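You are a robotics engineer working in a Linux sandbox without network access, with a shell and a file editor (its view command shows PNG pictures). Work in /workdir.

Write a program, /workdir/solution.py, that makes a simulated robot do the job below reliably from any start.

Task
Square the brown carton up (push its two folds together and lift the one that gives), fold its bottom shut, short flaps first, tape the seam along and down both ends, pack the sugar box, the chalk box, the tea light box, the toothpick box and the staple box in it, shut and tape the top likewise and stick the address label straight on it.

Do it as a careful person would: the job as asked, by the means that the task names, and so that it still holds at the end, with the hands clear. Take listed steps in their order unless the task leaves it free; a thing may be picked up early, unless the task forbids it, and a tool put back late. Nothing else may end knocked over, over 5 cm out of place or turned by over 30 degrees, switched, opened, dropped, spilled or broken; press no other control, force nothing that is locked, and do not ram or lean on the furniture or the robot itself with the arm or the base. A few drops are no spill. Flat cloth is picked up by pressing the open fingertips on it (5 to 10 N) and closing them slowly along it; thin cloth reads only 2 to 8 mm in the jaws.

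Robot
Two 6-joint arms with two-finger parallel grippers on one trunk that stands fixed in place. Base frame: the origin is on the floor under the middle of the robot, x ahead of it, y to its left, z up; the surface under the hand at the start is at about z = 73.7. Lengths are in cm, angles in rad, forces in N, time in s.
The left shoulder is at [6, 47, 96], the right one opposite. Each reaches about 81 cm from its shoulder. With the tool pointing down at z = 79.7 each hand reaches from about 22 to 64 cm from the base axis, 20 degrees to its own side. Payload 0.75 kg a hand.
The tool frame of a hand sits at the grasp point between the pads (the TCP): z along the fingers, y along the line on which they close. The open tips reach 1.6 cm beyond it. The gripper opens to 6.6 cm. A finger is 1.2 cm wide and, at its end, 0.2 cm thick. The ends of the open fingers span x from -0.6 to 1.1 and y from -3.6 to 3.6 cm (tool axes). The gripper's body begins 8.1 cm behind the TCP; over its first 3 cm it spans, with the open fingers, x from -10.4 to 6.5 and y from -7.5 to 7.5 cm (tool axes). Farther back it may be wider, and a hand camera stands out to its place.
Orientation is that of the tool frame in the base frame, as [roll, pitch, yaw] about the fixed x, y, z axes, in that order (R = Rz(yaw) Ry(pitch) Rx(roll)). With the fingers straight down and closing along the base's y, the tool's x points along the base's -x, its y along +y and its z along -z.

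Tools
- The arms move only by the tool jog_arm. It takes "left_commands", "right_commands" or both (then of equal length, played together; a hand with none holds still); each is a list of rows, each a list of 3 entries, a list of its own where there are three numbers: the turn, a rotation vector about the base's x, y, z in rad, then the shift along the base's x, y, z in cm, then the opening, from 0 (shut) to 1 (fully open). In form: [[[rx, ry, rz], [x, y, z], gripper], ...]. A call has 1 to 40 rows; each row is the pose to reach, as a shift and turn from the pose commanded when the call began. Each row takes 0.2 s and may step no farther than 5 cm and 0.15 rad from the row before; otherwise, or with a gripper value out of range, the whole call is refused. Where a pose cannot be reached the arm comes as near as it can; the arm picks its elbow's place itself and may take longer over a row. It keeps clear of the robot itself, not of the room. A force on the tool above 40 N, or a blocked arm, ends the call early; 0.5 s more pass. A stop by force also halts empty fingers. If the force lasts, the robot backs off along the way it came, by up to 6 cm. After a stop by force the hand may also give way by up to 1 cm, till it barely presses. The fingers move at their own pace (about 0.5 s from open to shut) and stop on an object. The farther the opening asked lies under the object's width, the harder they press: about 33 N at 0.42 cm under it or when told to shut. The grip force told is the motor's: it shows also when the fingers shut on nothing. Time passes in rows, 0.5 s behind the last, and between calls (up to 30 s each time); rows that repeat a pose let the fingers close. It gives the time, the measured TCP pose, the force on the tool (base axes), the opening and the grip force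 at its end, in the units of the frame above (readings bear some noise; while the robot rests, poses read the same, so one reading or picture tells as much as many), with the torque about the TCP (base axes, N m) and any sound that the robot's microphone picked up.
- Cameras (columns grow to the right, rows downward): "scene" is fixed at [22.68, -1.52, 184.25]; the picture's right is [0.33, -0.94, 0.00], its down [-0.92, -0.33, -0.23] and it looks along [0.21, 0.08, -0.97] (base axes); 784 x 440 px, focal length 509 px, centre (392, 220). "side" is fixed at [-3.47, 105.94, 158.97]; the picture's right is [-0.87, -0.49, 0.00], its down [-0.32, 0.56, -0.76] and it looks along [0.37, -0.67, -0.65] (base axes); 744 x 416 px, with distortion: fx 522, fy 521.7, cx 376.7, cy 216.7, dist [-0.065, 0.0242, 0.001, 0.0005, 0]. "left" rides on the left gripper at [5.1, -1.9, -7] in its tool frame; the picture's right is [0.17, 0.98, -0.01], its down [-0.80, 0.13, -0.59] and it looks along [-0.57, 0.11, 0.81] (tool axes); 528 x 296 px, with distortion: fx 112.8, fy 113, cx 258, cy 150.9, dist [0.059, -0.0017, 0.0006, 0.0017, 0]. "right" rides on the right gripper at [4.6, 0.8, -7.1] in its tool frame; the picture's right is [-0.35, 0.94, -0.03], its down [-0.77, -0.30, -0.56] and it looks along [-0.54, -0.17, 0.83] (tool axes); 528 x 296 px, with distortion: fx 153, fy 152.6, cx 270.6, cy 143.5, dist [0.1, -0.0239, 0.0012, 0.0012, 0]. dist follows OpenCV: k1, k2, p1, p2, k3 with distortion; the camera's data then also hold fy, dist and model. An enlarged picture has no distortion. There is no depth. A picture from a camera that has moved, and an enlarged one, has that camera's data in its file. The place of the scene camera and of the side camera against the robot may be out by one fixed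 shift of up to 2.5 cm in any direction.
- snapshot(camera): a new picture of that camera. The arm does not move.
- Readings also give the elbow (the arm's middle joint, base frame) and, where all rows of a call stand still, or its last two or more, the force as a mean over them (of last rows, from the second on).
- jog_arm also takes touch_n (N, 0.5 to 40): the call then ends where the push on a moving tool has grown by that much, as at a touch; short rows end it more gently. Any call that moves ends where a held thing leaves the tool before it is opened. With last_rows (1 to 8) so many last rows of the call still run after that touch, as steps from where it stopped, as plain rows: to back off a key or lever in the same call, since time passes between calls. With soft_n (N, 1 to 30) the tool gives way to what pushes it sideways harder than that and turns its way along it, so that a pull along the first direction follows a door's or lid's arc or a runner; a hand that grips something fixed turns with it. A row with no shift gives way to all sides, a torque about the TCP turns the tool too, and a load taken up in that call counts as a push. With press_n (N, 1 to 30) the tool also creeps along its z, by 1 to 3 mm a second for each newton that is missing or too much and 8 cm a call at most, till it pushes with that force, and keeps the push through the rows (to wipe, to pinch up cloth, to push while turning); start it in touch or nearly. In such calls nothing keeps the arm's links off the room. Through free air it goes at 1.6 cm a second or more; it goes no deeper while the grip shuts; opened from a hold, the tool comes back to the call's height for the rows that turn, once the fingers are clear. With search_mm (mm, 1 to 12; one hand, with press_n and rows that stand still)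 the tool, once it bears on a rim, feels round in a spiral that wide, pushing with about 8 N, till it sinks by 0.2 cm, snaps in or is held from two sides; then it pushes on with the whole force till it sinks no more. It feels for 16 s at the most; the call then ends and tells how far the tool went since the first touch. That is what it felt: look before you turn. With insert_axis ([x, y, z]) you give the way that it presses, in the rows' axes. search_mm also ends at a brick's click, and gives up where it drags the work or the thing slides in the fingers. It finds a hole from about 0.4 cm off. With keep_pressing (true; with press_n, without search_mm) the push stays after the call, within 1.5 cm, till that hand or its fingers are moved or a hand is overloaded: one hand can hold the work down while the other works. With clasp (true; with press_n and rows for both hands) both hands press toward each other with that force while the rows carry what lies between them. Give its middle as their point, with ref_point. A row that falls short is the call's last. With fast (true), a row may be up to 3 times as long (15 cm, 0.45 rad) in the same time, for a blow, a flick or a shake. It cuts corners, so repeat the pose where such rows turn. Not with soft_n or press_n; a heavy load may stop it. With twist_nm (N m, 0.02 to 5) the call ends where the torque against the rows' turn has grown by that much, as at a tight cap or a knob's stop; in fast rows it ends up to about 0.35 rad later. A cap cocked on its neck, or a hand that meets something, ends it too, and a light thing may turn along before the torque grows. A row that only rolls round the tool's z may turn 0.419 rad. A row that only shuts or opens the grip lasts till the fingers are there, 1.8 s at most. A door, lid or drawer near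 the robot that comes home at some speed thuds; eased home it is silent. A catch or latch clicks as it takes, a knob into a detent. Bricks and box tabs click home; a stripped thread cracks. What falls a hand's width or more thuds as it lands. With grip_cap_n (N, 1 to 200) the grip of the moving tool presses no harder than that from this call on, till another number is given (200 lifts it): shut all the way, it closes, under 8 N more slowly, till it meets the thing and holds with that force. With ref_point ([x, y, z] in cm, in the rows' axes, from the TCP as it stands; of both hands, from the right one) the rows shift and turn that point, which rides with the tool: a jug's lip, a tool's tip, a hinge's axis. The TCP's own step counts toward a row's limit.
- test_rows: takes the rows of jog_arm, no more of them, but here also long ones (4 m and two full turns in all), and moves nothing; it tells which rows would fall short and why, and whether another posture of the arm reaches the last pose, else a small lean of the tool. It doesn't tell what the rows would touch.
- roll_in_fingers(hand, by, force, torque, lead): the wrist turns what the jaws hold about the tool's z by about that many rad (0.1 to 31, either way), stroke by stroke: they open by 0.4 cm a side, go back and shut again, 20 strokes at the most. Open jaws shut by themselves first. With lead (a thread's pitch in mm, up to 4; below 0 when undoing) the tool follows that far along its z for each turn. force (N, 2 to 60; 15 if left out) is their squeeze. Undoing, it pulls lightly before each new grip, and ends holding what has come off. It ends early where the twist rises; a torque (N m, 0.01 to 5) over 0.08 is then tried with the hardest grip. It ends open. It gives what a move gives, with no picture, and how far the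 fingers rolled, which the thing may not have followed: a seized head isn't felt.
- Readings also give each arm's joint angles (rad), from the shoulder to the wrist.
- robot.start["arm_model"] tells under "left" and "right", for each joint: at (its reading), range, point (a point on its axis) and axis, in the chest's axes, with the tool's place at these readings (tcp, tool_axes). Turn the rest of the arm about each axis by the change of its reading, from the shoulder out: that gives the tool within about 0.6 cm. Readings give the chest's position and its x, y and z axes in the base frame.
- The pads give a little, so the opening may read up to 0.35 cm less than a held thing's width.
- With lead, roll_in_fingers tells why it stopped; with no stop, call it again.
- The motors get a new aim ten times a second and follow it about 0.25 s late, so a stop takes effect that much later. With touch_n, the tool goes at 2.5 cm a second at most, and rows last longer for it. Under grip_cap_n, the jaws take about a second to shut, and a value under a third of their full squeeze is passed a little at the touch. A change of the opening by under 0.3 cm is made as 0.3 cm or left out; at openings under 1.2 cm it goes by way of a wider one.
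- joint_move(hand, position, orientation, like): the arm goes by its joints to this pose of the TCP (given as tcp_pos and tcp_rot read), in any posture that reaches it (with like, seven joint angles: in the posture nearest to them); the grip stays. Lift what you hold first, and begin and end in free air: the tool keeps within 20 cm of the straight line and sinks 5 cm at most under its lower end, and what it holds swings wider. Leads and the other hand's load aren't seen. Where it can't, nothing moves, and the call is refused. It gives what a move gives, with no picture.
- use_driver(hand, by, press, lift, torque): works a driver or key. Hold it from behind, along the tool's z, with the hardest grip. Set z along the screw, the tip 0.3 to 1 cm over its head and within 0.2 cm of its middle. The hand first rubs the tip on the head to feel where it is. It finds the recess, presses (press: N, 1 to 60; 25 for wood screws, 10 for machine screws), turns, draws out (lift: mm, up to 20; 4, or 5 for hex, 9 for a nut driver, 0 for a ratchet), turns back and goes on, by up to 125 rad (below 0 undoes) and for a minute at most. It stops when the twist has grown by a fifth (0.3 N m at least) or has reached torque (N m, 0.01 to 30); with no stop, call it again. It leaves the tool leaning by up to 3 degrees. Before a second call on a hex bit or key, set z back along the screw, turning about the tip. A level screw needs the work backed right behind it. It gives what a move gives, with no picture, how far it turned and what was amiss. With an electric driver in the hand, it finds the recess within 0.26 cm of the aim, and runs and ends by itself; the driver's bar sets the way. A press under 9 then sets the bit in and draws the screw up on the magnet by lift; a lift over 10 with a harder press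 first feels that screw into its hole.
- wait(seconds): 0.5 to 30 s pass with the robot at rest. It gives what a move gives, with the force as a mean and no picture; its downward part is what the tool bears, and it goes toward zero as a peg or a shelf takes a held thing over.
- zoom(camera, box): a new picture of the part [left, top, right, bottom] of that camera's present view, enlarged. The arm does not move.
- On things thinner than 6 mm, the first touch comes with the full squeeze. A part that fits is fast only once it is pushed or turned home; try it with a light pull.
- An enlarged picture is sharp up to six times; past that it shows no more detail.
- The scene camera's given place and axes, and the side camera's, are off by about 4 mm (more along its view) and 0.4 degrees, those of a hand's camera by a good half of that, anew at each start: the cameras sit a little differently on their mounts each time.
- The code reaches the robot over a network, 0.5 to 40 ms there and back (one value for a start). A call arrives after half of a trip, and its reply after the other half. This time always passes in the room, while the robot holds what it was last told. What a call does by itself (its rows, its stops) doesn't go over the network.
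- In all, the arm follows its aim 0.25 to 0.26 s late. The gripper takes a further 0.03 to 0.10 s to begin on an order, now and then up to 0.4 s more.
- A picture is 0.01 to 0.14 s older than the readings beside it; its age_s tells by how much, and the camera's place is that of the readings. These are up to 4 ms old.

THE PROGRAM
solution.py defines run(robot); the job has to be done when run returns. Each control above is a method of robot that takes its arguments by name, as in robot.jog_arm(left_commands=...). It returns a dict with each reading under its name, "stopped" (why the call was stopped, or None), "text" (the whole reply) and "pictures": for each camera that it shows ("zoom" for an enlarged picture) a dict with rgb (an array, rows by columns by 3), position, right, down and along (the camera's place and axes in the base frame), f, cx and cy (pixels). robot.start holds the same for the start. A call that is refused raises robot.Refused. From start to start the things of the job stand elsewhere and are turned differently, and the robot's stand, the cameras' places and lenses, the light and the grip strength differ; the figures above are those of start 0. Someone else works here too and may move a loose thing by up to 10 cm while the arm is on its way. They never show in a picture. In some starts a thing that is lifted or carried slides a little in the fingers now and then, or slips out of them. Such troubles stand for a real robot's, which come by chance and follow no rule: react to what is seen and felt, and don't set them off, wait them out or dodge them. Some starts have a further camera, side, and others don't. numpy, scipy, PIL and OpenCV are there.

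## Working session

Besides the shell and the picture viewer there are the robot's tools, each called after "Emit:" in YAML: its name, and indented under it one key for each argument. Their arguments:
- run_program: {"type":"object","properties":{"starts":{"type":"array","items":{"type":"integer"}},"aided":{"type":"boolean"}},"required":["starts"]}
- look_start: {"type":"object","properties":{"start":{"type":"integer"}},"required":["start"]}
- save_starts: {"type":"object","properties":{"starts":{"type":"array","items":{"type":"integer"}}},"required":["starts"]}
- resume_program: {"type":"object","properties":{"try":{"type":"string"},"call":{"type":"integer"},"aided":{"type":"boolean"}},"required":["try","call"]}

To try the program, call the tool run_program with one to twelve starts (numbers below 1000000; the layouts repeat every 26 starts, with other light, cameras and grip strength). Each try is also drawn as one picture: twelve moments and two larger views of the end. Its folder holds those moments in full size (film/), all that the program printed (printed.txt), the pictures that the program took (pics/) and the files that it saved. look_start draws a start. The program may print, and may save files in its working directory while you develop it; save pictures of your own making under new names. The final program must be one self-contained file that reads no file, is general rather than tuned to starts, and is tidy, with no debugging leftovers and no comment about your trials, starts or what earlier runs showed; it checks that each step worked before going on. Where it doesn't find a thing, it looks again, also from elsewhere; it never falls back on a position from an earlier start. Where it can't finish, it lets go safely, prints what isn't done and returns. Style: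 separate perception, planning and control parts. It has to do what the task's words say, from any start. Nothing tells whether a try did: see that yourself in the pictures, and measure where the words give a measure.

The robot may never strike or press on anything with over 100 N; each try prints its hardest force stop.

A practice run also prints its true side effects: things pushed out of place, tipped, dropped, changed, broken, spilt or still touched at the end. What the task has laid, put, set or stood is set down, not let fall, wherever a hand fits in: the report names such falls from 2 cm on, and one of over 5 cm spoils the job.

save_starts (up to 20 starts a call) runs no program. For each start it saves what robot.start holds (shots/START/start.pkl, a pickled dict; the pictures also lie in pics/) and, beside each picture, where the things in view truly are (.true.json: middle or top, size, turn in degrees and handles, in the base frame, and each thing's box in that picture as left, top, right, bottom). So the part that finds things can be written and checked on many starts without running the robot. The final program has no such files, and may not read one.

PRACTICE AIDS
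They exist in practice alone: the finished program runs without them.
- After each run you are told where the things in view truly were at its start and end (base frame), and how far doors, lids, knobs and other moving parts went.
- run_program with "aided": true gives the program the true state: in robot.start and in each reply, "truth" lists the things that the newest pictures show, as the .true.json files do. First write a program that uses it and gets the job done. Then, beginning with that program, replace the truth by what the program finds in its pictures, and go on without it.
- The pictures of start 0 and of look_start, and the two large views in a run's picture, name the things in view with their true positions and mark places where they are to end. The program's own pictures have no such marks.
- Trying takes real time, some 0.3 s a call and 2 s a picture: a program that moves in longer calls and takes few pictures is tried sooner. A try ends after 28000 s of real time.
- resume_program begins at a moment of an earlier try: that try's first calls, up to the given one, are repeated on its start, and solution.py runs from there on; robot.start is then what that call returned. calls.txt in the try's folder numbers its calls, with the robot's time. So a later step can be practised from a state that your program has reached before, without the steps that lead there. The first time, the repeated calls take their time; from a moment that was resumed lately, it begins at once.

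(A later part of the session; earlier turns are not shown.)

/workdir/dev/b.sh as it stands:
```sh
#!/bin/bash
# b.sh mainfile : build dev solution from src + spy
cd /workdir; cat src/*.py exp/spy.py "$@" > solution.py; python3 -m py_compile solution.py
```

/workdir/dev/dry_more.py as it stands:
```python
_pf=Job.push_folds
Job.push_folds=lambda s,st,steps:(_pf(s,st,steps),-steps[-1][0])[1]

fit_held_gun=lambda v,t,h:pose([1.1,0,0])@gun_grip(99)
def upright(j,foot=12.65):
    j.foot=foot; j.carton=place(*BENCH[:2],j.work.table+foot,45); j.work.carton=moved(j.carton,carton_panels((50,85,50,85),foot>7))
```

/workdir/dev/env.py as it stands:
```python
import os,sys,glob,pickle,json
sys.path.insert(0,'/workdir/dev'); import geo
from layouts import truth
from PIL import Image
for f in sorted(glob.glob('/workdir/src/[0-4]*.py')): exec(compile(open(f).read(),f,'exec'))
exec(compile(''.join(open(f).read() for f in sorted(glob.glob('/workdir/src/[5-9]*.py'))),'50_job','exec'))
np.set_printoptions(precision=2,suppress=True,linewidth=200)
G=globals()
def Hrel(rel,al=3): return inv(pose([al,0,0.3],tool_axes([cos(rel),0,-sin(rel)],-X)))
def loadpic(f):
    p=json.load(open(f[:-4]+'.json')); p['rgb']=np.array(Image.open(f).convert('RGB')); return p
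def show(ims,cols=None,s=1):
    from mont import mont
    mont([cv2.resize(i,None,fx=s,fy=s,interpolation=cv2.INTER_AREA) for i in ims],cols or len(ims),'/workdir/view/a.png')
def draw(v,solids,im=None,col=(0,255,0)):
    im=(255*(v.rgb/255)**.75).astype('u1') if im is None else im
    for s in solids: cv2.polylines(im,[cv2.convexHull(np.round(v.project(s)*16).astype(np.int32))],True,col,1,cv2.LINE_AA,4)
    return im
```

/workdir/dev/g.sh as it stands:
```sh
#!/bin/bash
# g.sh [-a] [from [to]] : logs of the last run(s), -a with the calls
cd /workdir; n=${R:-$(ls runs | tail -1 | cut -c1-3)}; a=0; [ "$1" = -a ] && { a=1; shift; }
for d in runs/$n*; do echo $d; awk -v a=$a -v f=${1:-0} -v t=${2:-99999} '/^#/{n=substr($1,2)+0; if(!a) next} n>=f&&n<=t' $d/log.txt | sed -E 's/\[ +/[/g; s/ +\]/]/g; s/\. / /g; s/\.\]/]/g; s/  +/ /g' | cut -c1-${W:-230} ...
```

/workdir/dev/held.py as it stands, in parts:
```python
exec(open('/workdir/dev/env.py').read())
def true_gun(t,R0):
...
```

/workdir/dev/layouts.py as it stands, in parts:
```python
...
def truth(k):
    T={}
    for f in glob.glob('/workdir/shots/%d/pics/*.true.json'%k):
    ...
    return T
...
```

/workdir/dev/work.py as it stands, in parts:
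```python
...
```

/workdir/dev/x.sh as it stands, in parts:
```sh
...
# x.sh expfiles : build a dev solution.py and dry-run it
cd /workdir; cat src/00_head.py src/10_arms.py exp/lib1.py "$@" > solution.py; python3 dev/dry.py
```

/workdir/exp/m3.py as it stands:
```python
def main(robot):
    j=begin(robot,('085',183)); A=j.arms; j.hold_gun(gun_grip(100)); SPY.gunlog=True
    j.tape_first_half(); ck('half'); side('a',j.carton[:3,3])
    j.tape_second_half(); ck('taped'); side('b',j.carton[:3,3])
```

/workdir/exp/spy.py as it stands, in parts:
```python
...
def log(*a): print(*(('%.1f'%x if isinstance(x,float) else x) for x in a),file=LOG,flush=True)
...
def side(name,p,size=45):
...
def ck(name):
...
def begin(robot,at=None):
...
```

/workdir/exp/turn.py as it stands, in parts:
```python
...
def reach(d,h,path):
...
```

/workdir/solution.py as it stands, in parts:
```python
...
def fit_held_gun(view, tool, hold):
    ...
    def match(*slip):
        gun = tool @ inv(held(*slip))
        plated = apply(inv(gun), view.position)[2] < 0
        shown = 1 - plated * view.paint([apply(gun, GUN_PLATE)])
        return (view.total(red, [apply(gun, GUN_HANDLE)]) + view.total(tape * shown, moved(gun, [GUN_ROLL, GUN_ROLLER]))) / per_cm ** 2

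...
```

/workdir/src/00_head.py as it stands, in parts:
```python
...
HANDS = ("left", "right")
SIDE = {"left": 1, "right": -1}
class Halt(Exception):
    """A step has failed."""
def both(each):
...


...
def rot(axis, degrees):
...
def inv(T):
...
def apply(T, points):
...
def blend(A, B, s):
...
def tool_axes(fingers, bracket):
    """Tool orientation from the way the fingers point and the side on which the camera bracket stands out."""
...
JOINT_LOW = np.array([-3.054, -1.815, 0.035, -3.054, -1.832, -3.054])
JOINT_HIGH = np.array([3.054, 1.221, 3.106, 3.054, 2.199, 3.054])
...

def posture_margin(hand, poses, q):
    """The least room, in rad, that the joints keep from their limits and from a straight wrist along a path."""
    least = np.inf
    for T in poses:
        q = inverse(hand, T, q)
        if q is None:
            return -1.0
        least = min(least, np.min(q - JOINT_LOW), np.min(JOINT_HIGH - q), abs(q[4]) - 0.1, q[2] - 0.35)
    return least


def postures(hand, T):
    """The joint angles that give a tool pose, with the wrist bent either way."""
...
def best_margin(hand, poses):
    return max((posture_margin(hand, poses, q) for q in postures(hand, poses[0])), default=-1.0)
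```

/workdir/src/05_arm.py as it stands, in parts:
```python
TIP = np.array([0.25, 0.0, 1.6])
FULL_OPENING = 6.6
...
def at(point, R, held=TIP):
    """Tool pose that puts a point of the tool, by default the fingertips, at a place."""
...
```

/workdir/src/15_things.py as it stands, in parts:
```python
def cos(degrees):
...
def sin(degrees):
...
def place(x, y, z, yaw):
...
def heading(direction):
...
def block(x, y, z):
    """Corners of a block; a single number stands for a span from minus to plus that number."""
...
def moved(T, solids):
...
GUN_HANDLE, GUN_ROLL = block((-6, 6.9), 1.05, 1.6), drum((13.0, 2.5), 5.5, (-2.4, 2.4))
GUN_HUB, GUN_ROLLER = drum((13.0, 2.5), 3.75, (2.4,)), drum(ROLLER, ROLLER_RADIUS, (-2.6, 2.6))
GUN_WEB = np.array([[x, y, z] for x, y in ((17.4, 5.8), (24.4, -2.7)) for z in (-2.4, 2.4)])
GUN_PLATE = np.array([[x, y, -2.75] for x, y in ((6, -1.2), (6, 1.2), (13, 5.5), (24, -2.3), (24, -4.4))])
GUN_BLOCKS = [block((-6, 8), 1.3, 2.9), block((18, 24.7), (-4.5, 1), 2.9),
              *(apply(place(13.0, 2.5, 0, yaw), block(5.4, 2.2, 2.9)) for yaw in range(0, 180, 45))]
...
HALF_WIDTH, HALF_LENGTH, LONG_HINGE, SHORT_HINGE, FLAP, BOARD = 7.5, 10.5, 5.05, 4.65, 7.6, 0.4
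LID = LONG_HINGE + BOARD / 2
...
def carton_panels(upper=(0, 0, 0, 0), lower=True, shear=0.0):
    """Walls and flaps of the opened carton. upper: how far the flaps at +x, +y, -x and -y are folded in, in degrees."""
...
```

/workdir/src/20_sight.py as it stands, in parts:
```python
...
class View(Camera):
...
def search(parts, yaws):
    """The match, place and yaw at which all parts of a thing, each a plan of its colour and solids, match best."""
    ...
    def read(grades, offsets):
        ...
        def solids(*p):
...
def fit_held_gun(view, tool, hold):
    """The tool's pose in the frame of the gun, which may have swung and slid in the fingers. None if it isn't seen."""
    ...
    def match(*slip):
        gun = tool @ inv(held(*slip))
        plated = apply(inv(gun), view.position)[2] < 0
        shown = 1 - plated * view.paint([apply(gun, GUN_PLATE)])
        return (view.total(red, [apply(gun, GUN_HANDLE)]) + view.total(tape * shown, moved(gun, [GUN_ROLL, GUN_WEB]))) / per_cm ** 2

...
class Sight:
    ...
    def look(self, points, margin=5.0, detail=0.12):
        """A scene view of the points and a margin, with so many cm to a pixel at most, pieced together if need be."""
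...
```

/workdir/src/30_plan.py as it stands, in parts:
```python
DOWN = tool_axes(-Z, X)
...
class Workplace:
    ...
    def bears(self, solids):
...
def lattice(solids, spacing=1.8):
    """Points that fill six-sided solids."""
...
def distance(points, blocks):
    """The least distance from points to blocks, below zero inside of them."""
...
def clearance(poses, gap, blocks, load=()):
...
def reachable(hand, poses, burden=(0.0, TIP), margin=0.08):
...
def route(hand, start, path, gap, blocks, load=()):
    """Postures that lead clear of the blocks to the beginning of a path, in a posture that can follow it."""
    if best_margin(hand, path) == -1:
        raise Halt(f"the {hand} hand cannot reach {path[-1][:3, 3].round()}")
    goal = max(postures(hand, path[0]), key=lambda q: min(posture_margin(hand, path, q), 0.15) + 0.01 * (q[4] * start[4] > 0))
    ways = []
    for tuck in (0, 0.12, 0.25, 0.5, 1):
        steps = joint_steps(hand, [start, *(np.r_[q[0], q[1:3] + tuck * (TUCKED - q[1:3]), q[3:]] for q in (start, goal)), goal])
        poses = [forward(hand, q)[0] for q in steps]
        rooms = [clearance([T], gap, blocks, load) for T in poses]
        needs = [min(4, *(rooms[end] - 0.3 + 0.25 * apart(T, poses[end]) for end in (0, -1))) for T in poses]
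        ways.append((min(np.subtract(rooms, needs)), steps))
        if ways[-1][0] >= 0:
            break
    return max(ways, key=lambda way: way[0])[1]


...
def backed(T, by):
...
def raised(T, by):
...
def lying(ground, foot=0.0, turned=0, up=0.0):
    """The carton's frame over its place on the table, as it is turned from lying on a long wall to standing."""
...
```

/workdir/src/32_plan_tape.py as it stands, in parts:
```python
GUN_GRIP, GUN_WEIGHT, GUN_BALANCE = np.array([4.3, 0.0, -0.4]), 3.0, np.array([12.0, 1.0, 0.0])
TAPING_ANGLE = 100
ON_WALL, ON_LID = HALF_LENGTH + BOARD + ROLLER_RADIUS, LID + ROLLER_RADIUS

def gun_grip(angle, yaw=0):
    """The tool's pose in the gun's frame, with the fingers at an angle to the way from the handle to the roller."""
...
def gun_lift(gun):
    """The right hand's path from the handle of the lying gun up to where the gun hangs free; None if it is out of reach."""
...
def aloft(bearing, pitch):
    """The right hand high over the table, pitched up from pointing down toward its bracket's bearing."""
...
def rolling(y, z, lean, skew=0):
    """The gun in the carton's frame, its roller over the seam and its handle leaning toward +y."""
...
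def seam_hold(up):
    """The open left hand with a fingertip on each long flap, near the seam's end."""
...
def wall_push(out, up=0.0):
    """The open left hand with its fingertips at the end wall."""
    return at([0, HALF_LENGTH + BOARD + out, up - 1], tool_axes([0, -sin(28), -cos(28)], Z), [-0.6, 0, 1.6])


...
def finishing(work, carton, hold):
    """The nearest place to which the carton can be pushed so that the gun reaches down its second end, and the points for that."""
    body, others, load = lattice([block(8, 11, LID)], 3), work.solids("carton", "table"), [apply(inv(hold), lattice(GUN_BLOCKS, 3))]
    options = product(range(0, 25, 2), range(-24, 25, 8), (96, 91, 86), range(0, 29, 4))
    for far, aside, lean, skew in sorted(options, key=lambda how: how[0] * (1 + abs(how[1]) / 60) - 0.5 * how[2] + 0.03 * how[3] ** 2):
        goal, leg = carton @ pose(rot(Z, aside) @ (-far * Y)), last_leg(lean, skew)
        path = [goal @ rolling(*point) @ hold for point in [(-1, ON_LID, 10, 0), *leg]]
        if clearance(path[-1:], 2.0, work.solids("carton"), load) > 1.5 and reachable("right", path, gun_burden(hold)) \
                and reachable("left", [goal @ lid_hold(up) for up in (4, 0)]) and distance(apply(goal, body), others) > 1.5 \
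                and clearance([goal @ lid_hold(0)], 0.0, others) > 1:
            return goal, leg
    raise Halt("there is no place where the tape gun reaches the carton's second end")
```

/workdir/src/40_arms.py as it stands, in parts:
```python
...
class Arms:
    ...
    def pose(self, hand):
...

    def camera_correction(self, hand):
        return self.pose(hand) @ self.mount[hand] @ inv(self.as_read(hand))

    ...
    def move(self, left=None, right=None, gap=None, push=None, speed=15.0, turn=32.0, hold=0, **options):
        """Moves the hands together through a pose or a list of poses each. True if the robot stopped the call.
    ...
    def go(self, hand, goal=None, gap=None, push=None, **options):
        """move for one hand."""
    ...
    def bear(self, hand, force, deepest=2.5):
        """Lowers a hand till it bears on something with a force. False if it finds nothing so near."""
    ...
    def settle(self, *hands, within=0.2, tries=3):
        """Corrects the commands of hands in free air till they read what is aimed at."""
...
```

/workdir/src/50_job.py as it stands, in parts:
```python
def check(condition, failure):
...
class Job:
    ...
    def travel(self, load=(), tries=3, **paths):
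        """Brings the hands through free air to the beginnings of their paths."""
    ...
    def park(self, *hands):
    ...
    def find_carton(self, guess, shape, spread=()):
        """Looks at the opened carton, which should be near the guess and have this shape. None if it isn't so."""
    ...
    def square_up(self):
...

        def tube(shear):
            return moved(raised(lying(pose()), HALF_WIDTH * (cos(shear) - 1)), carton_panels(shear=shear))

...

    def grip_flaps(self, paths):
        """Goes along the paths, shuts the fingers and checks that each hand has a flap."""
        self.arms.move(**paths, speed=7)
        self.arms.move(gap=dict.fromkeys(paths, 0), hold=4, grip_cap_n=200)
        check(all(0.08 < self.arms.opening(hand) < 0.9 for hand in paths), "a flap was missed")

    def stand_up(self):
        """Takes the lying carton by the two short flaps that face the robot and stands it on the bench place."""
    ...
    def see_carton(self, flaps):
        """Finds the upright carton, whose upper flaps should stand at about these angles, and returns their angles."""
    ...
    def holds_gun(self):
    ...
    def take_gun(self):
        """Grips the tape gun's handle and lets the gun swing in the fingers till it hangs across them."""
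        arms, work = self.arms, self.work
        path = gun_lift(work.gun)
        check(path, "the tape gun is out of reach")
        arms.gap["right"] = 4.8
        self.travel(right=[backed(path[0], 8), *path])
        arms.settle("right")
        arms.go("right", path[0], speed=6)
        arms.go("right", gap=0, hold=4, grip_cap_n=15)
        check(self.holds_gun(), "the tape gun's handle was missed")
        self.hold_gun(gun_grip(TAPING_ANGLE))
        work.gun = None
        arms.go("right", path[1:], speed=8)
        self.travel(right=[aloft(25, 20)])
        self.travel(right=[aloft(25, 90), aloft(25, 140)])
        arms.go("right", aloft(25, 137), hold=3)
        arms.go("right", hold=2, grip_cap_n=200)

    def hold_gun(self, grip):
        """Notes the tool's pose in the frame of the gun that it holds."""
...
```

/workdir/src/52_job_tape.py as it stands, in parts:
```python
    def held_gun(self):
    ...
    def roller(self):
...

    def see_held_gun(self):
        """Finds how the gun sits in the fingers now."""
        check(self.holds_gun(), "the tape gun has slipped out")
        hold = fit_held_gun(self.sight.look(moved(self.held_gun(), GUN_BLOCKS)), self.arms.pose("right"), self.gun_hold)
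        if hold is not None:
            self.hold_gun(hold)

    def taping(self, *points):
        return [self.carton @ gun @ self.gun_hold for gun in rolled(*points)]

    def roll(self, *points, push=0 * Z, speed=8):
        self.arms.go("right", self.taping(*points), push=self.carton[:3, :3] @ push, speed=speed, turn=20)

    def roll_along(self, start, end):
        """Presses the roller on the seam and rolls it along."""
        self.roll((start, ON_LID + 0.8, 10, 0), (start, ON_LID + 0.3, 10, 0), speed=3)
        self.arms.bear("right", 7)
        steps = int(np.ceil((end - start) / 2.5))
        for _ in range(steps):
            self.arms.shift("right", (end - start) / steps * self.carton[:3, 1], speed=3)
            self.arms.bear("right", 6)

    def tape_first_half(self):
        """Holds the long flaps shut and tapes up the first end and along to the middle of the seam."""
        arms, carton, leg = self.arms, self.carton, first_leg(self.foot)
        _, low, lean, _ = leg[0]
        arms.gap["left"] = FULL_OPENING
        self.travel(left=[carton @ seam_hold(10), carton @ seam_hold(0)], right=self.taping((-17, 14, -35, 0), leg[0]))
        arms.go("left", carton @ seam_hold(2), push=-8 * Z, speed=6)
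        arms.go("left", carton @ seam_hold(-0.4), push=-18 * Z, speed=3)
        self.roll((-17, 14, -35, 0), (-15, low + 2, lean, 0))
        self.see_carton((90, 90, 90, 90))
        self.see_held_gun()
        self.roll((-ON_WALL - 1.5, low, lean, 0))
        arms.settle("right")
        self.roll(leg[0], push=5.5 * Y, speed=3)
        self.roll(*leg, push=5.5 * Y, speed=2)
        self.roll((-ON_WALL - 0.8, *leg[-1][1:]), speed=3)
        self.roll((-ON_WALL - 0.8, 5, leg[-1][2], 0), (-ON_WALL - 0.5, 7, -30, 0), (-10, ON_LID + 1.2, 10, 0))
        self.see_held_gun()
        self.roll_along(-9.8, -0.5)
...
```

View /workdir/view/a.png

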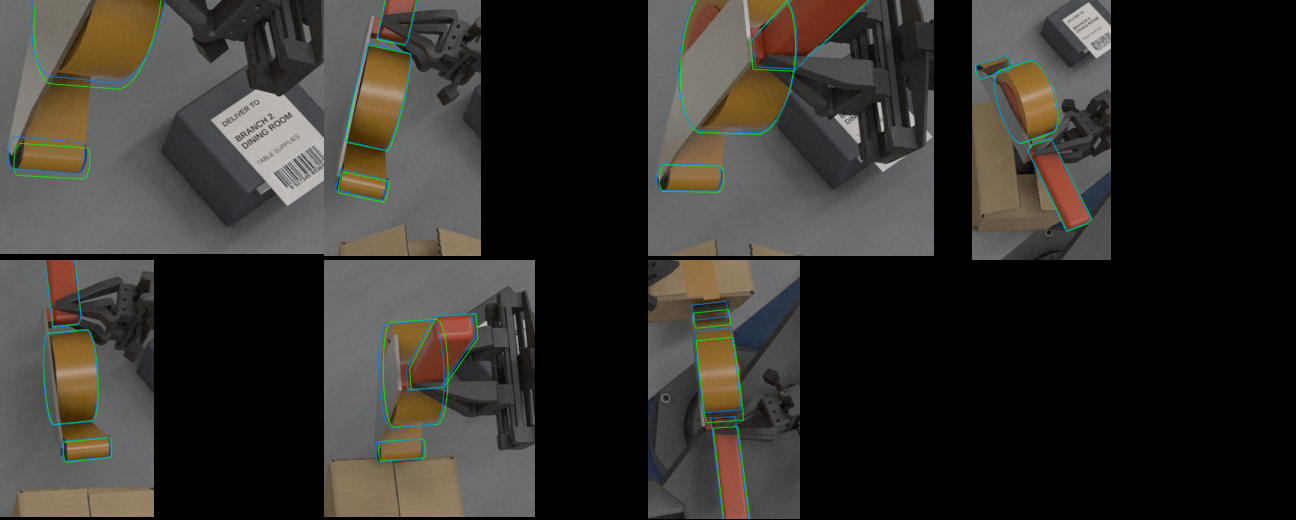

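```bash
cd /workdir && python3 - <<'E'
import re
def sub(f,*pairs):
    s=open(f).read()
    for a,b in pairs:
        assert a in s,a
        s=s.replace(a,b)
    open(f,'w').write(s)
open('dev/ed.py','w').write('''import re
def sub(f,*pairs):
    f='/workdir/'+f; s=open(f).read()
    for a,b in pairs:
        assert a in s,a
        s=s.replace(a,b)
    open(f,'w').write(s)
def redef(f,text):
    """replace (or append) each top-level def or method in text"""
    f='/workdir/'+f; s=open(f).read(); ind='    ' if text.lstrip('\\n').startswith('    ') else ''
    for part in re.split(r'\\n(?=%sdef )'%ind,'\\n'+text.strip('\\n'))[1:]:
        name=re.match(r'\\s*def (\\w+)',part)[1]; part=part.rstrip('\\n')+'\\n'
        m=re.search(r'^%sdef %s\\(.*\\n(?:\\n*%s    .*\\n)*'%(ind,name,ind),s,re.M)
        s=s[:m.start()]+part+s[m.end():] if m else s+('\\n' if ind else '\\n\\n')+part
    open(f,'w').write(s)
def undef(f,*names):
    f='/workdir/'+f; s=open(f).read()
    for name in names:
        m=re.search(r'\\n+^( *)def %s\\(.*\\n(?:\\n*\\1    .*\\n)*'%name,s,re.M); s=s[:m.start()]+'\\n'+s[m.end():]
    open(f,'w').write(s)
''')
exec(open('dev/ed.py').read())
sub('src/20_sight.py',("[GUN_ROLL, GUN_WEB]","[GUN_ROLL, GUN_ROLLER]"))
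sub('src/15_things.py',("GUN_WEB = np.array([[x, y, z] for x, y in ((17.4, 5.8), (24.4, -2.7)) for z in (-2.4, 2.4)])\n",""))
sub('src/32_plan_tape.py',("TAPING_ANGLE = 100\n","TAPING_HOLD = pose([5.2, 0, 0], tool_axes([cos(100), 0, -sin(100)], -X))\n"))
redef('src/32_plan_tape.py','''
def first_leg(work, carton, hold):
    """Points up the end wall at which the tape begins, with the gun as square to it as the table lets it be."""
    def point(z, skew):
        leans = (lean for lean in range(-80, 0, 2) if apply(carton @ rolling(0, z, lean, skew), GUN_ROLL)[:, 2].min() > work.table + 0.7)
        return -ON_WALL, z, next(leans), skew

    legs = [[point(z, skew) for z in (2.3, 3.3, 4.2)] for skew in range(0, 31, 5)]
    return max(legs, key=lambda leg: min(2, clearance([carton @ pose(-back * Y) @ rolling(*point) @ hold for point in leg for back in (0, 3)],
                                                      2.0, work.solids("carton"))))

def lid_hold(up, aside=5.8):
    """The shut left hand on the far long flap, leaning away from the seam."""
    return at([aside, 2 + aside / 3, LID + up], rot(Y, 40) @ wall_push(0)[:3, :3], [1.1, 0, 1.6])

def gun_landing(gun):
    """The right hand's path that sets the hanging gun's nose on the table and lays it over; None if it is out of reach."""
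    for short, angle in product((0, 4, 8), (60, 45)):
        path = [gun @ pose([ahead, 0, up]) @ gun_grip(angle) for ahead, up in
                ((10 - short, 26), (10 - short, 18.5), (7 - short, 15.5), (3.5 - short, 11.5), (1 - short, 6), (0, 2.5), (0, 0.4))]
        if reachable("right", path, (GUN_WEIGHT, TIP)):
            return path
    return None

def gun_spot(work, home, room=()):
    """The free place nearest to its home where the gun can be laid and taken again."""
    points, blocks, middle = lattice(GUN_BLOCKS, 2.5), work.solids("gun", "table") + list(room), pose([9.35, 1.75, 0])
    options = sorted(product(range(-24, 19, 2), range(-30, 7, 2), range(-60, 61, 12)), key=lambda how: np.hypot(*how[:2]) + abs(how[2]) / 8)
    for x, y, turn in options:
        spot = pose([x, y, 0]) @ home @ middle @ place(0, 0, 0, turn) @ inv(middle)
        if distance(apply(spot, points), blocks) > 0.8 and work.bears([apply(spot, GUN_ROLL)]) and gun_lift(spot):
            path = gun_landing(spot)
            if path and clearance(path, 4.8, work.solids("gun", "table")) > 1:
                return spot
    raise Halt("there is no free place for the tape gun")
''')
redef('src/30_plan.py','''
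def pivoting(hand, ground, x, z, out):
    """A shut hand with its fingertips at an end wall of the carton, which stands over a place on the table."""
    s = SIDE[hand]
    return ground @ at([x, s * (HALF_LENGTH + BOARD + 0.2 + out), z], rot(Y, -20) @ rot(X, -s * 30) @ DOWN)

def bench_room(table):
    """Where the carton is turned over."""
    return [block((18, 55), (-17, 17), (table, table + 10))]
''')
sub('src/50_job.py',("self.hold_gun(gun_grip(TAPING_ANGLE))","self.hold_gun(TAPING_HOLD)"))
redef('src/52_job_tape.py','''
    def see_held_gun(self):
        """Finds how the gun sits in the fingers now."""
        check(self.holds_gun(), "the tape gun has slipped out")
        hold = fit_held_gun(self.sight.look(moved(self.held_gun(), GUN_BLOCKS)), self.arms.pose("right"), TAPING_HOLD)
        if hold is not None:
            self.hold_gun(hold)

    def roll(self, *points, push=0 * Z, speed=8):
        """Moves the gun through the points. True if tape was heard to come off the roll."""
        self.arms.go("right", self.taping(*points), push=self.carton[:3, :3] @ push, speed=speed, turn=20)
        return "rip" in self.arms.heard()

    def stick(self, points, inward, force):
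        """Presses the roller on the carton and rolls it through the points, harder if the tape doesn't take."""
        self.roll(points[0], push=force * inward, speed=3)
        for _ in range(4):
            if "rip" in self.arms.heard():
                break
            force *= 1.12
            self.roll(points[0], push=force * inward, speed=3)
        stuck = [self.roll(*stretch, push=1.1 * force * inward, speed=2.5) for stretch in zip(points, points[1:])]
        check(any(stuck), "the tape did not stick")

    def roll_along(self, start, end):
        self.roll((start, ON_LID + 0.8, 10, 0), speed=3)
        self.stick([(y, ON_LID, 10, 0) for y in np.linspace(start, end, 4)], -Z, 8)

    def press_lid(self, aside):
        self.arms.go("left", [self.carton @ lid_hold(up, aside) for up in (3, 0)], push=0 * Z, speed=8)
        self.arms.go("left", push=-18 * Z)
        self.arms.bear("left", 14)

    def tape_first_half(self):
        """Holds the long flaps shut and tapes up the first end and along to the middle of the seam."""
        arms, carton, leg = self.arms, self.carton, first_leg(self.work, self.carton, self.gun_hold)
        above = (-17, 14, -35, leg[0][3])
        arms.gap["left"] = FULL_OPENING
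        self.travel(left=[carton @ seam_hold(10), carton @ seam_hold(0)], right=self.taping(above, leg[0]))
        arms.go("left", carton @ seam_hold(2), push=-8 * Z, speed=6)
        arms.go("left", carton @ seam_hold(-0.4), push=-18 * Z, speed=3)
        self.roll(above, np.add(leg[0], [-3, 2, 0, 0]))
        self.see_carton((90, 90, 90, 90))
        self.see_held_gun()
        self.roll(np.add(leg[0], [-1.5, 0.3, 0, 0]))
        self.stick(leg, Y, 5)
        self.roll(np.add(leg[-1], [-0.8, 0, 0, 0]), speed=3)
        self.roll(np.add(leg[-1], [-0.8, 0.8, 0, 0]), (-ON_WALL - 0.5, 7, -30, 0), (-10, ON_LID + 1.2, 10, 0))
        self.see_held_gun()
        self.roll_along(-9.8, -0.5)

    def tape_second_half(self):
        """Pushes the carton to where the gun reaches its second end, tapes on and down that end, and tears the tape off."""
        arms, middle = self.arms, self.roller()[1] + 1
        goal, leg = finishing(self.work, self.carton, self.gun_hold)
        self.roll((middle - 1, ON_LID + 1.8, 10, 0))
        arms.go("left", self.carton @ seam_hold(1.5), push=0 * Z, speed=6)
        arms.go("left", self.carton @ pose(8 * Y) @ seam_hold(12))
        self.travel(left=[self.carton @ wall_push(7, 16), self.carton @ wall_push(0), goal @ wall_push(0), goal @ lid_hold(0)])
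        arms.go("left", [self.carton @ wall_push(2.5), self.carton @ wall_push(0)], speed=8)
        shift = goal @ inv(self.carton)
        arms.move(**both(lambda hand: shift @ arms.aim[hand]), push={"left": -2 * goal[:3, 1]}, speed=4)
        self.carton = goal
        arms.go("left", goal @ wall_push(2.5), push=0 * Z)
        arms.go("left", goal @ wall_push(2.5, 10), gap=0)
        self.see_carton((90, 90, 90, 90))
        self.press_lid(5.8)
        self.roll_along(middle, 9.8)
        self.roll(*leg[:3])
        arms.go("left", self.carton @ lid_hold(2), push=0 * Z, speed=6)
        self.press_lid(1.2)
        self.see_held_gun()
        self.roll(leg[2])
        self.stick(leg[3:], -Y, 5)
        self.roll(np.add(leg[-1], [2.5, 0, 0, 0]), speed=4)
        arms.go("left", self.carton @ lid_hold(2, 1.2), push=0 * Z, speed=6)
        arms.go("left", self.carton @ lid_hold(5, 7))
        self.roll(np.add(leg[-1], [2.5, 14, 0, 0]), (0, 16, 10, 0))
        self.park("left")

    def lay_gun(self, spot):
        """Lays the gun that hangs from the fingers on the table."""
        arms, path = self.arms, gun_landing(spot)
        arms.burden["right"] = (GUN_WEIGHT, TIP)
        self.travel(right=path, load=[lattice([block(6, 6, (0, 20))], 3)])
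        arms.go("right", path[1], speed=8)
        arms.burden["right"], arms.contact["right"] = (0.0, TIP), TIP
        arms.go("right", path[2:], speed=6)
        arms.go("right", gap=4.8, hold=3)
        arms.go("right", backed(path[-1], 8))
        self.work.gun = spot

    def put_gun(self, room=()):
        self.travel(right=[aloft(25, 90)])
        self.travel(right=[aloft(25, 20)])
        self.lay_gun(gun_spot(self.work, self.gun_home, room))

    def lay_down(self):
        """Lifts the carton between the fingertips, off its middle, so that it swings over, and lays it on a long wall."""
        arms, ground, goal = self.arms, raised(self.carton, -self.foot), pose([42, 0, self.work.table])

        def pivots(*steps):
            return both(lambda hand: [pivoting(hand, blend(ground, goal, share), x, z, out) for share, x, z, out in steps])

        def clasp(share):
            return both(lambda hand: -3.5 * SIDE[hand] * blend(ground, goal, share)[:3, 1])

        arms.gap.update(both(lambda _: 0.0))
        self.travel(**pivots((0, -5, 24, 3), (0, -5, 11, 0), (1, 0, 13, 0)))
        self.see_carton((90, 90, 90, 90))
        ground = raised(self.carton, -self.foot)
        arms.move(**pivots((0, -5, 24, 3), (0, -5, 11, 2.5)))
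        arms.settle(*HANDS)
        arms.move(**pivots((0, -5, 11, -0.4)), push=clasp(0), speed=3, hold=1)
        arms.move(**pivots((0, -4, 14, -0.4), (0, -2, 17, -0.4), (0, -2, 19, -0.4)), speed=4, hold=3)
        for share in (0.5, 1):
            arms.move(**pivots(*((s, 2 * s - 2, 19, -0.4) for s in (share - 0.25, share))), push=clasp(share), speed=6)
        arms.move(**pivots((1, 0, 12.9, -0.4)), speed=4, hold=1)
        arms.move(**pivots((1, 0, 12.9, 3)), push=both(lambda _: 0 * Z), speed=4)
        arms.move(**pivots((1, 0, 22, 4)))
        self.foot = LID + BOARD / 2
        self.see_tube(goal @ pose(1.65 * X))

    def see_tube(self, guess):
        """Finds the carton that lies on a long wall, and checks that it is square."""
        def tube(shear):
            return moved(raised(lying(pose()), HALF_WIDTH * (cos(shear) - 1)), carton_panels(lower=self.foot > LID + 1, shear=shear))

        self.work.carton = moved(guess, tube(0))
        self.park()
        found = self.find_carton(guess, tube, [10])
        check(found and abs(found[1][0]) < 20, "the carton does not lie square")
        self.tube = found[0]
''')
s=open('src/50_job.py').read()
a=s.index("\n        def tube(shear):"); b=s.index("    def grip_flaps")
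s=s[:a]+"        self.see_tube(flat @ pose(8.5 * Y))\n\n"+s[b:]
open('src/50_job.py','w').write(s)
sub('src/40_arms.py',('''    def camera_correction''','''    def heard(self):
        return "".join(line for line in self.reading["text"].splitlines() if line.startswith("heard"))

    def camera_correction'''))
open('exp/m3.py','w').write('''def main(robot):
    j=begin(robot,('085',183)); A=j.arms; j.hold_gun(TAPING_HOLD); SPY.gunlog=True
    j.tape_first_half(); ck('half')
    j.tape_second_half(); ck('taped'); SPY.gunlog=False
    j.put_gun(bench_room(j.work.table)); j.park(); j.see_carton((90,)*4); t=SPY.truth['red tape gun']; log('gun',t['handles'],t['yaw'],t['tilt'],j.work.gun[:3,3],heading(j.work.gun[:3,0])); ck('put')
    j.lay_down(); ck('lying'); side('a',j.tube[:3,3]+5*Z)
    j.stand_up(); ck('stood2'); side('b',j.carton[:3,3])
''')
E
python3 dev/dry2.py 'j.work.boxes={};upright(j);j.take_gun();j.tape_first_half();j.tape_second_half();j.put_gun(bench_room(j.work.table));print(j.work.gun[:2,3]-j.gun_home[:2,3]);j.lay_down();j.stand_up()' 18 3 19 20; python3 dev/dry2.py 'j.work.boxes={};upright(j,5.3);j.take_gun();j.tape_first_half();j.tape_second_half();j.put_gun();print(j.work.gun[:2,3]-j.gun_home[:2,3])' 18 8 21 10
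```

```text
[ 1.4 -4.1]
18 97 calls 224s lay_down/l/j3=-0.5 park/l/j3=0.01
[ 5.24 -1.56]
3 99 calls 227s lay_down/l/j3=-0.5 park/l/j3=-0.04
[10.3  -3.97]
19 99 calls 223s lay_down/l/j3=-0.49 park/l/j3=-0.05
[0. 0.]
20 98 calls 221s lay_down/l/j3=-0.5 park/l/j3=-0.06
[ 1.4 -2.1]
18 74 calls 162s tape_second_half/l/hit=0.0 press_lid/l/j1=0.01
[ 14.44 -10.06]
8 75 calls 160s tape_second_half/l/hit=-0.3 press_lid/l/j1=-0.01 tape_second_half/l/j1=0.01
[0. 0.]
21 73 calls 154s tape_second_half/l/hit=0.0
[ 11.23 -23.76]
10 76 calls 165s tape_second_half/l/hit=0.0 press_lid/l/j1=0.02 roll/r/hit=0.7
```

```bash
cd /workdir && python3 - <<'E'
exec(open('dev/ed.py').read())
sub('src/32_plan_tape.py',("BOARD + out, up - 1]","BOARD + out, up + 1.5]"),("rot(Y, 40) @ wall_push(0)[:3, :3]","rot(Y, 40) @ tool_axes([0, -sin(34), -cos(34)], Z)"),
("[goal @ lid_hold(up) for up in (4, 0)]","[goal @ lid_hold(3), goal @ lid_hold(-3, 1.2)]"))
exec(open('dev/env.py').read())
g,G1=place(40,-4,74,48),pose([42,0,74])
for h in HANDS:
  for p in (-30,-20,-10,0,10):
    o=[]
    for l in (20,25,30):
        s=SIDE[h]; P=[blend(g,G1,sh)@at([x,s*(11.1+out),z],rot(Y,p)@rot(X,-s*l)@DOWN) for sh,x,z,out in [(0,-5,24,3),(0,-5,17,3),(0,-5,11,0),(0,-2,19,0),(.25,-2,19,0),(.5,-1,19,0),(.75,0,19,0),(1,0,19,0),(1,0,13,0),(1,0,22,4)]]
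        o.append(round(best_margin(h,P),2))
    print(h,p,o)
E
```

```text
left -30 [np.float64(0.23), np.float64(0.12), np.float64(0.05)]
left -20 [np.float64(0.41), np.float64(0.33), np.float64(0.28)]
left -10 [np.float64(0.62), np.float64(0.56), np.float64(0.47)]
left 0 [np.float64(0.66), np.float64(0.55), np.float64(0.44)]
left 10 [np.float64(0.54), np.float64(0.41), np.float64(0.29)]
right -30 [np.float64(0.23), np.float64(0.12), np.float64(0.05)]
right -20 [np.float64(0.41), np.float64(0.33), np.float64(0.28)]
right -10 [np.float64(0.62), np.float64(0.56), np.float64(0.51)]
right 0 [np.float64(0.44), np.float64(0.4), np.float64(0.36)]
right 10 [-1.0, -1.0, -1.0]
```

```bash
cd /workdir && python3 - <<'E'
exec(open('dev/ed.py').read())
sub('src/30_plan.py',("rot(Y, -20) @ rot(X, -s * 30)","rot(Y, -14) @ rot(X, -s * 30)"))
E
python3 dev/dry2.py '
j.work.boxes={};upright(j);j.carton=place(40,-4,86.65,45)
_t=Job.travel
def tr(s,*a,**k): _t(s,*a,**k); print({h:(r.q[h].round(2),[round(posture_margin(h,k[h],q),2) for q in postures(h,k[h][0])]) for h in k if h in HANDS})
Job.travel=tr
j.lay_down()' 18
```

```text
{'left': (array([-1.33,  0.21,  1.61,  0.55,  1.01, -2.27]), [np.float64(0.42), np.float64(-0.64)]), 'right': (array([ 0.4 ,  0.47,  1.2 ,  0.58,  1.46, -0.53]), [np.float64(0.42), np.float64(-0.27)])}
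{'left': (array([ 1.44, -0.23,  1.73,  0.  ,  1.61, -0.13]), [np.float64(0.6), np.float64(-0.09)]), 'right': (array([-1.44, -0.23,  1.73, -0.  ,  1.61,  0.13]), [np.float64(0.6), np.float64(-0.09)])}
18 11 calls 29s
```

```bash
cd /workdir && python3 - <<'E'
exec(open('dev/ed.py').read())
redef('src/00_head.py','''
def posture_margin(hand, poses, q):
    """The least room, in rad, that the joints keep from their limits and from a straight wrist along a path."""
    least = np.inf
    for T in poses:
        options = postures(hand, T)
        if not options:
            return -np.inf
        q = q + (options[int(q[4] < 0)] - q + np.pi) % (2 * np.pi) - np.pi
        least = min(least, np.min(q - JOINT_LOW), np.min(JOINT_HIGH - q), abs(q[4]) - 0.1, q[2] - 0.35)
    return least
''')
sub('src/00_head.py',("default=-1.0","default=-np.inf"))
sub('src/30_plan.py',("best_margin(hand, path) == -1:","best_margin(hand, path) == -np.inf:"))
E
python3 dev/dry2.py 'j.work.boxes={};upright(j);j.take_gun();j.tape_first_half();j.tape_second_half();j.put_gun(bench_room(j.work.table));j.lay_down();j.stand_up()' 18; python3 dev/dry2.py 'j.work.boxes={};upright(j,5.3);j.take_gun();j.tape_first_half();j.tape_second_half();print(j.carton[:2,3])' 18 8 21 10;  dev/b.sh exp/m3.py
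```

```text
18 95 calls 214s
[51.74 -8.23]
18 67 calls 141s
[ 48.73 -12.23]
8 68 calls 141s tape_second_half/l/hit=0.6
[48.78 -9.13]
21 66 calls 134s
[ 48.73 -12.23]
10 69 calls 143s roll/r/hit=0.7
```

Emit:
resume_program:
  try: "085_start18"
  call: 183
  aided: true

```text
start 18: the program ran to its end; ended at 425 s after 10 calls; force stops 0; side effects: branch carton back bottom is still touched; branch carton front bottom is still touched; tape gun is still touched; picture: runs/087_start18/film.png
truly, at the start (base frame, cm): brown carton middle [46.1, 15.1, 74.1], turned -104.0 degrees; sugar box middle [58.1, 31.8, 75.7], turned 43.0 degrees; brown carton inside top [41.8, 16.2, 81.8], turned -104.0 degrees; chalk box middle [65.6, 15.1, 75.0], turned 61.0 degrees; tea light box middle [50.9, 48.5, 75.6], turned -110.0 degrees; toothpick box middle [45.1, 36.9, 75.6], turned 15.0 degrees; staple box middle [64.5, 41.4, 75.2], turned -37.0 degrees; address label middle [41.4, -36.5, 81.4], turned -104.0 degrees; brown carton back bottom flap middle [33.9, 2.7, 75.0], turned to 0.0 degrees (shut 90.0, open 0.0); brown carton back wall middle [42.5, 0.5, 75.0], turned to 178.0 degrees (shut 90.0, open 0.0); red tape gun middle [38.6, -18.1, 76.8], turned 13.0 degrees; brown carton front bottom flap middle [37.5, 17.2, 74.1], turned to 0.0 degrees (shut 90.0, open 0.0); brown carton back top flap middle [51.1, -1.6, 75.0], turned to 0.0 degrees (shut 90.0, open 0.0); brown carton left bottom flap middle [38.6, 20.1, 74.7], turned to 0.0 degrees (shut 90.0, open 0.0); brown carton left wall middle [46.9, 18.0, 74.7], turned to 2.0 degrees (shut 90.0, open 0.0); brown carton front top flap middle [54.8, 12.9, 74.1], turned to 0.0 degrees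 (shut 90.0, open 0.0)
truly, at the end (base frame, cm): brown carton middle [29.9, -4.3, 86.6], turned -46.0 degrees; sugar box middle [57.5, 57.1, 75.7], turned -19.0 degrees; brown carton inside top [35.4, 1.0, 91.0], turned -46.0 degrees; chalk box middle [65.6, 15.1, 75.0], turned 61.0 degrees; tea light box middle [50.9, 48.5, 75.6], turned -110.0 degrees; toothpick box middle [41.3, 36.7, 75.6], turned 74.0 degrees; staple box middle [64.5, 41.4, 75.2], turned -37.0 degrees; address label middle [41.4, -36.5, 81.4], turned -104.0 degrees; brown carton left bottom flap middle [30.8, 5.6, 91.2], turned to 90.0 degrees (shut 90.0, open 0.0); red tape gun middle [53.4, -19.6, 87.5], turned 137.0 degrees; brown carton left wall middle [28.2, 8.5, 86.6], turned to 87.4 degrees (shut 90.0, open 0.0); brown carton front bottom flap middle [32.6, -1.7, 91.6], turned to 90.1 degrees (shut 90.0, open 0.0); brown carton back bottom flap middle [38.7, 3.2, 91.6], turned to 90.3 degrees (shut 90.0, open 0.0); brown carton back wall middle [41.4, 5.8, 86.6], turned to 92.6 degrees (shut 90.0, open 0.0); brown carton left top flap middle [28.2, 8.5, 78.1], turned to -0.0 degrees (shut 90.0, open 0.0); brown carton right bottom flap middle [40.5, -4.1, 91.2], turned to 90.0 degrees (shut 90.0, open 0.0)
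truly, parts that move: brown carton back bottom flap turns from 90 (shut) to 0 (open) degrees: 0 at the start, 0 to 90.3 on the way, 90.3 at the end; brown carton back wall turns from 90 (shut) to 0 (open) degrees: 178 at the start, 92.5 to 178 on the way, 92.6 at the end; brown carton front bottom flap turns from 90 (shut) to 0 (open) degrees: 0 at the start, 0 to 90.1 on the way, 90.1 at the end; brown carton back top flap turns from 90 (shut) to 0 (open) degrees: 0 at the start, 0 to 0 on the way, 0 at the end; brown carton left bottom flap turns from 90 (shut) to 0 (open) degrees: 0 at the start, 0 to 90 on the way, 90 at the end; brown carton left wall turns from 90 (shut) to 0 (open) degrees: 2 at the start, 2 to 87.5 on the way, 87.4 at the end; brown carton front top flap turns from 90 (shut) to 0 (open) degrees: 0 at the start, 0 to 0 on the way, 0 at the end; brown carton right bottom flap turns from 90 (shut) to 0 (open) degrees: 88.8 at the start, 88.8 to 90 on the way, 90 at the end
```

```bash
cd /workdir && W=175 dev/g.sh | sed 's/heard: //' | tr '\n' ';' | sed 's/| bb90 fb90 lb90 lw87 rb90//g'
```

```text
runs/087_start18; fit#188 [0.4 0.1] -0 [-2 0 0 0 0] err 0.0 0.2 1 ; held#189 [5.4 0 0.3] rel101 tw1 ca-0 G[5.3 0 0.3] rel102 tw1 ca-0 R[-1.1 -15.5 3.9] ln-80; !191 rip;FAIL [('tape_first_half', 1617), ('stick', 1661), ('check', 1223)] <run_path>.Halt: the tape did not stick;
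```

```bash
cd /workdir && W=175 dev/g.sh -a 187 | cut -d'|' -f1; python3 - <<'E'
import glob
print(open(glob.glob('/workdir/runs/087*/calls.txt')[0]).read()[-700:])
E
```

```text
runs/087_start18
#187 r [59.5 -23.2 90] e [-0.2 -0.2 -0.5] F [2 1 -1] o 2.2 R [-0.4 -15.1 3.5] 
 fit#188 [0.4 0.1] -0 [-2 0 0 0 0] err 0.0 0.2 1 
 held#189 [5.4 0 0.3] rel101 tw1 ca-0 G[5.3 0 0.3] rel102 tw1 ca-0 R[-1.1 -15.5 3.9] ln-80
#190 r [58.4 -21.6 88.5] e [-0.2 0.1 -0.3] F [0 -1 -2] o 2.2 R [-0.3 -13.4 2.1] 
#191 r [57.4 -20.7 88.1] e [-0.1 -0.1 -0.4] F [5 -4 -2] o 2.2 R [-0.3 -12.1 1.6] 
 !191 heard: rip
#192 r [57.3 -20.8 89] e [-0.2 -0.2 -0.5] F [9 -2 -10] o 2.2 R [-0.4 -12.1 2.3] 
#193 r [57.3 -20.8 89.6] e [-0.3 -0.2 -0.8] F [9 -2 -10] o 2.2 R [-0.5 -12 2.8] 
FAIL [('tape_first_half', 1617), ('stick', 1661), ('check', 1223)] <run_path>.Halt: the tape did not stick
9 s jog_arm
159 327.4 s jog_arm
160 328.3 s jog_arm
161 334.4 s jog_arm
162 335.3 s jog_arm
163 336.6 s jog_arm
164 338.0 s jog_arm
165 339.4 s jog_arm
166 340.7 s jog_arm
167 342.8 s jog_arm
168 344.1 s jog_arm
169 345.9 s jog_arm
170 358.4 s wait
171 361.0 s jog_arm
172 369.7 s jog_arm
173 372.8 s jog_arm
174 372.8 s zoom
175 381.6 s jog_arm
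176 383.3 s jog_arm
177 385.3 s jog_arm
178 388.0 s jog_arm
179 391.9 s jog_arm
180 398.3 s jog_arm
181 401.9 s jog_arm
182 404.6 s jog_arm
183 405.5 s jog_arm
184 412.6 s jog_arm
185 414.5 s jog_arm
186 415.8 s jog_arm
187 420.1 s jog_arm
188 420.1 s zoom
189 420.4 s zoom
190 421.4 s jog_arm
191 422.5 s jog_arm
192 423.6 s jog_arm
193 424.8 s jog_arm
```

```bash
cd /workdir && sed -i 's/for z in (2.3, 3.3, 4.2)/for z in (2.4, 4.2, 6.0)/' src/32_plan_tape.py && python3 - <<'E'
exec(open('dev/ed.py').read())
sub('src/52_job_tape.py',("""        self.roll(np.add(leg[-1], [-0.8, 0, 0, 0]), speed=3)
        self.roll(np.add(leg[-1], [-0.8, 0.8, 0, 0]), (-ON_WALL""","""        self.roll(np.add(leg[-1], [-0.8, -0.5, 0, 0]), speed=3)
        self.roll(np.add(leg[-1], [-0.8, 0, 0, 0]), (-ON_WALL"""))
E
dev/b.sh exp/m3.py
```

```text
(no output)
```

Emit:
resume_program:
  try: "085_start18"
  call: 183
  aided: true

```text
start 18: the program ran to its end; ended at 507 s after 56 calls; force stops 1, the hardest at 40 N; side effects: tape gun is still touched; picture: runs/088_start18/film.png
truly, at the start (base frame, cm): brown carton middle [46.1, 15.1, 74.1], turned -104.0 degrees; sugar box middle [58.1, 31.8, 75.7], turned 43.0 degrees; brown carton inside top [41.8, 16.2, 81.8], turned -104.0 degrees; chalk box middle [65.6, 15.1, 75.0], turned 61.0 degrees; tea light box middle [50.9, 48.5, 75.6], turned -110.0 degrees; toothpick box middle [45.1, 36.9, 75.6], turned 15.0 degrees; staple box middle [64.5, 41.4, 75.2], turned -37.0 degrees; address label middle [41.4, -36.5, 81.4], turned -104.0 degrees; brown carton back bottom flap middle [33.9, 2.7, 75.0], turned to 0.0 degrees (shut 90.0, open 0.0); brown carton back wall middle [42.5, 0.5, 75.0], turned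 to 178.0 degrees (shut 90.0, open 0.0); red tape gun middle [38.6, -18.1, 76.8], turned 13.0 degrees; brown carton front bottom flap middle [37.5, 17.2, 74.1], turned to 0.0 degrees (shut 90.0, open 0.0); brown carton back top flap middle [51.1, -1.6, 75.0], turned to 0.0 degrees (shut 90.0, open 0.0); brown carton left bottom flap middle [38.6, 20.1, 74.7], turned to 0.0 degrees (shut 90.0, open 0.0); brown carton left wall middle [46.9, 18.0, 74.7], turned to 2.0 degrees (shut 90.0, open 0.0); brown carton front top flap middle [54.8, 12.9, 74.1], turned to 0.0 degrees (shut 90.0, open 0.0)
truly, at the end (base frame, cm): brown carton middle [35.2, -9.8, 86.6], turned -43.0 degrees; sugar box middle [57.5, 57.1, 75.7], turned -19.0 degrees; brown carton inside top [40.4, -4.2, 91.0], turned -43.0 degrees; chalk box middle [65.6, 15.1, 75.0], turned 61.0 degrees; tea light box middle [50.9, 48.5, 75.6], turned -110.0 degrees; toothpick box middle [41.3, 36.7, 75.6], turned 74.0 degrees; staple box middle [64.5, 41.4, 75.2], turned -37.0 degrees; address label middle [41.4, -36.5, 81.4], turned -104.0 degrees; red tape gun middle [25.0, 13.8, 87.9], turned -54.0 degrees; brown carton left wall middle [32.9, 2.9, 86.6], turned to 87.4 degrees (shut 90.0, open 0.0); brown carton left top flap middle [32.9, 2.9, 78.1], turned to 0.0 degrees (shut 90.0, open 0.0); brown carton left bottom flap middle [35.5, 0.1, 91.2], turned to 90.0 degrees (shut 90.0, open 0.0); brown carton back bottom flap middle [43.5, -1.8, 91.6], turned to 90.3 degrees (shut 90.0, open 0.0); brown carton front bottom flap middle [37.8, -7.0, 91.6], turned to 90.2 degrees (shut 90.0, open 0.0); brown carton back wall middle [46.1, 0.9, 86.6], turned to 92.6 degrees (shut 90.0, open 0.0); brown carton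 back top flap middle [46.1, 0.9, 77.7], turned to 0.3 degrees (shut 90.0, open 0.0)
truly, parts that move: brown carton back bottom flap turns from 90 (shut) to 0 (open) degrees: 0 at the start, 0 to 90.3 on the way, 90.3 at the end; brown carton back wall turns from 90 (shut) to 0 (open) degrees: 178 at the start, 92.5 to 178 on the way, 92.6 at the end; brown carton front bottom flap turns from 90 (shut) to 0 (open) degrees: 0 at the start, 0 to 90.3 on the way, 90.2 at the end; brown carton back top flap turns from 90 (shut) to 0 (open) degrees: 0 at the start, 0 to 1.7 on the way, 0.3 at the end; brown carton left bottom flap turns from 90 (shut) to 0 (open) degrees: 0 at the start, 0 to 90 on the way, 90 at the end; brown carton left wall turns from 90 (shut) to 0 (open) degrees: 2 at the start, 2 to 87.5 on the way, 87.4 at the end; brown carton front top flap turns from 90 (shut) to 0 (open) degrees: 0 at the start, 0 to 0 on the way, 0 at the end; brown carton right bottom flap turns from 90 (shut) to 0 (open) degrees: 88.8 at the start, 88.8 to 90 on the way, 90 at the end
```

```bash
cd /workdir && cat > dev/s.sh <<'E'
#!/bin/bash
# s.sh : compact log
W=${W:-175} /workdir/dev/g.sh "$@" | sed 's/heard: //' | tr '\n' ';' | sed -E 's/\|( (bb|fb|lb|rb)(90|89|91)| lw8[5-9]| lw9[0-4])*/|/g; s/;runs/\nruns/g'; echo
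E
chmod +x dev/s.sh; dev/s.sh
```

```text
runs/088_start18; fit#188 [0.4 0.1] -0 [-2 0 0 0 0] err 0.0 0.2 1 |; held#189 [5.4 0 0.3] rel102 tw1 ca-0 G[5.4 -0.1 0.3] rel101 tw1 ca0 R[-1 -15.4 3.8] ln-80; !191 rip; !193 rip; held#196 [5.9 0 0] rel101 tw-1 ca0 G[5.1 -0.2 0.2] rel101 tw-0 ca1 R[-0.3 -10.6 6.9] ln10; !198 rip; !199 rip; !200 rip; !201 rip;CK half 201 t=441; fit#210 [0.8 -0] 3 [0 0 0 0 0] err 0.3 0.6 -0 |; !220 rip; !221 rip; !222 rip; !223 rip; held#228 [5 0 0] rel101 tw0 ca-0 G[4.9 0.1 0.1] rel102 tw0 ca-0 R[-0.9 11.7 3] ln84; !230 rip; !231 rip; !235 stopped in row 6 (right hand): the arm was blocked; the commanded pose is now the measured;CK taped 237 t=504; !238 stopped in row 5 (right hand): the force on the tool passed its limit at 40 N (the reading;FAIL [('put_gun', 1681), ('travel', 1243), ('follow', 1144)] <run_path>.Halt: an arm was stopped on its way;
```

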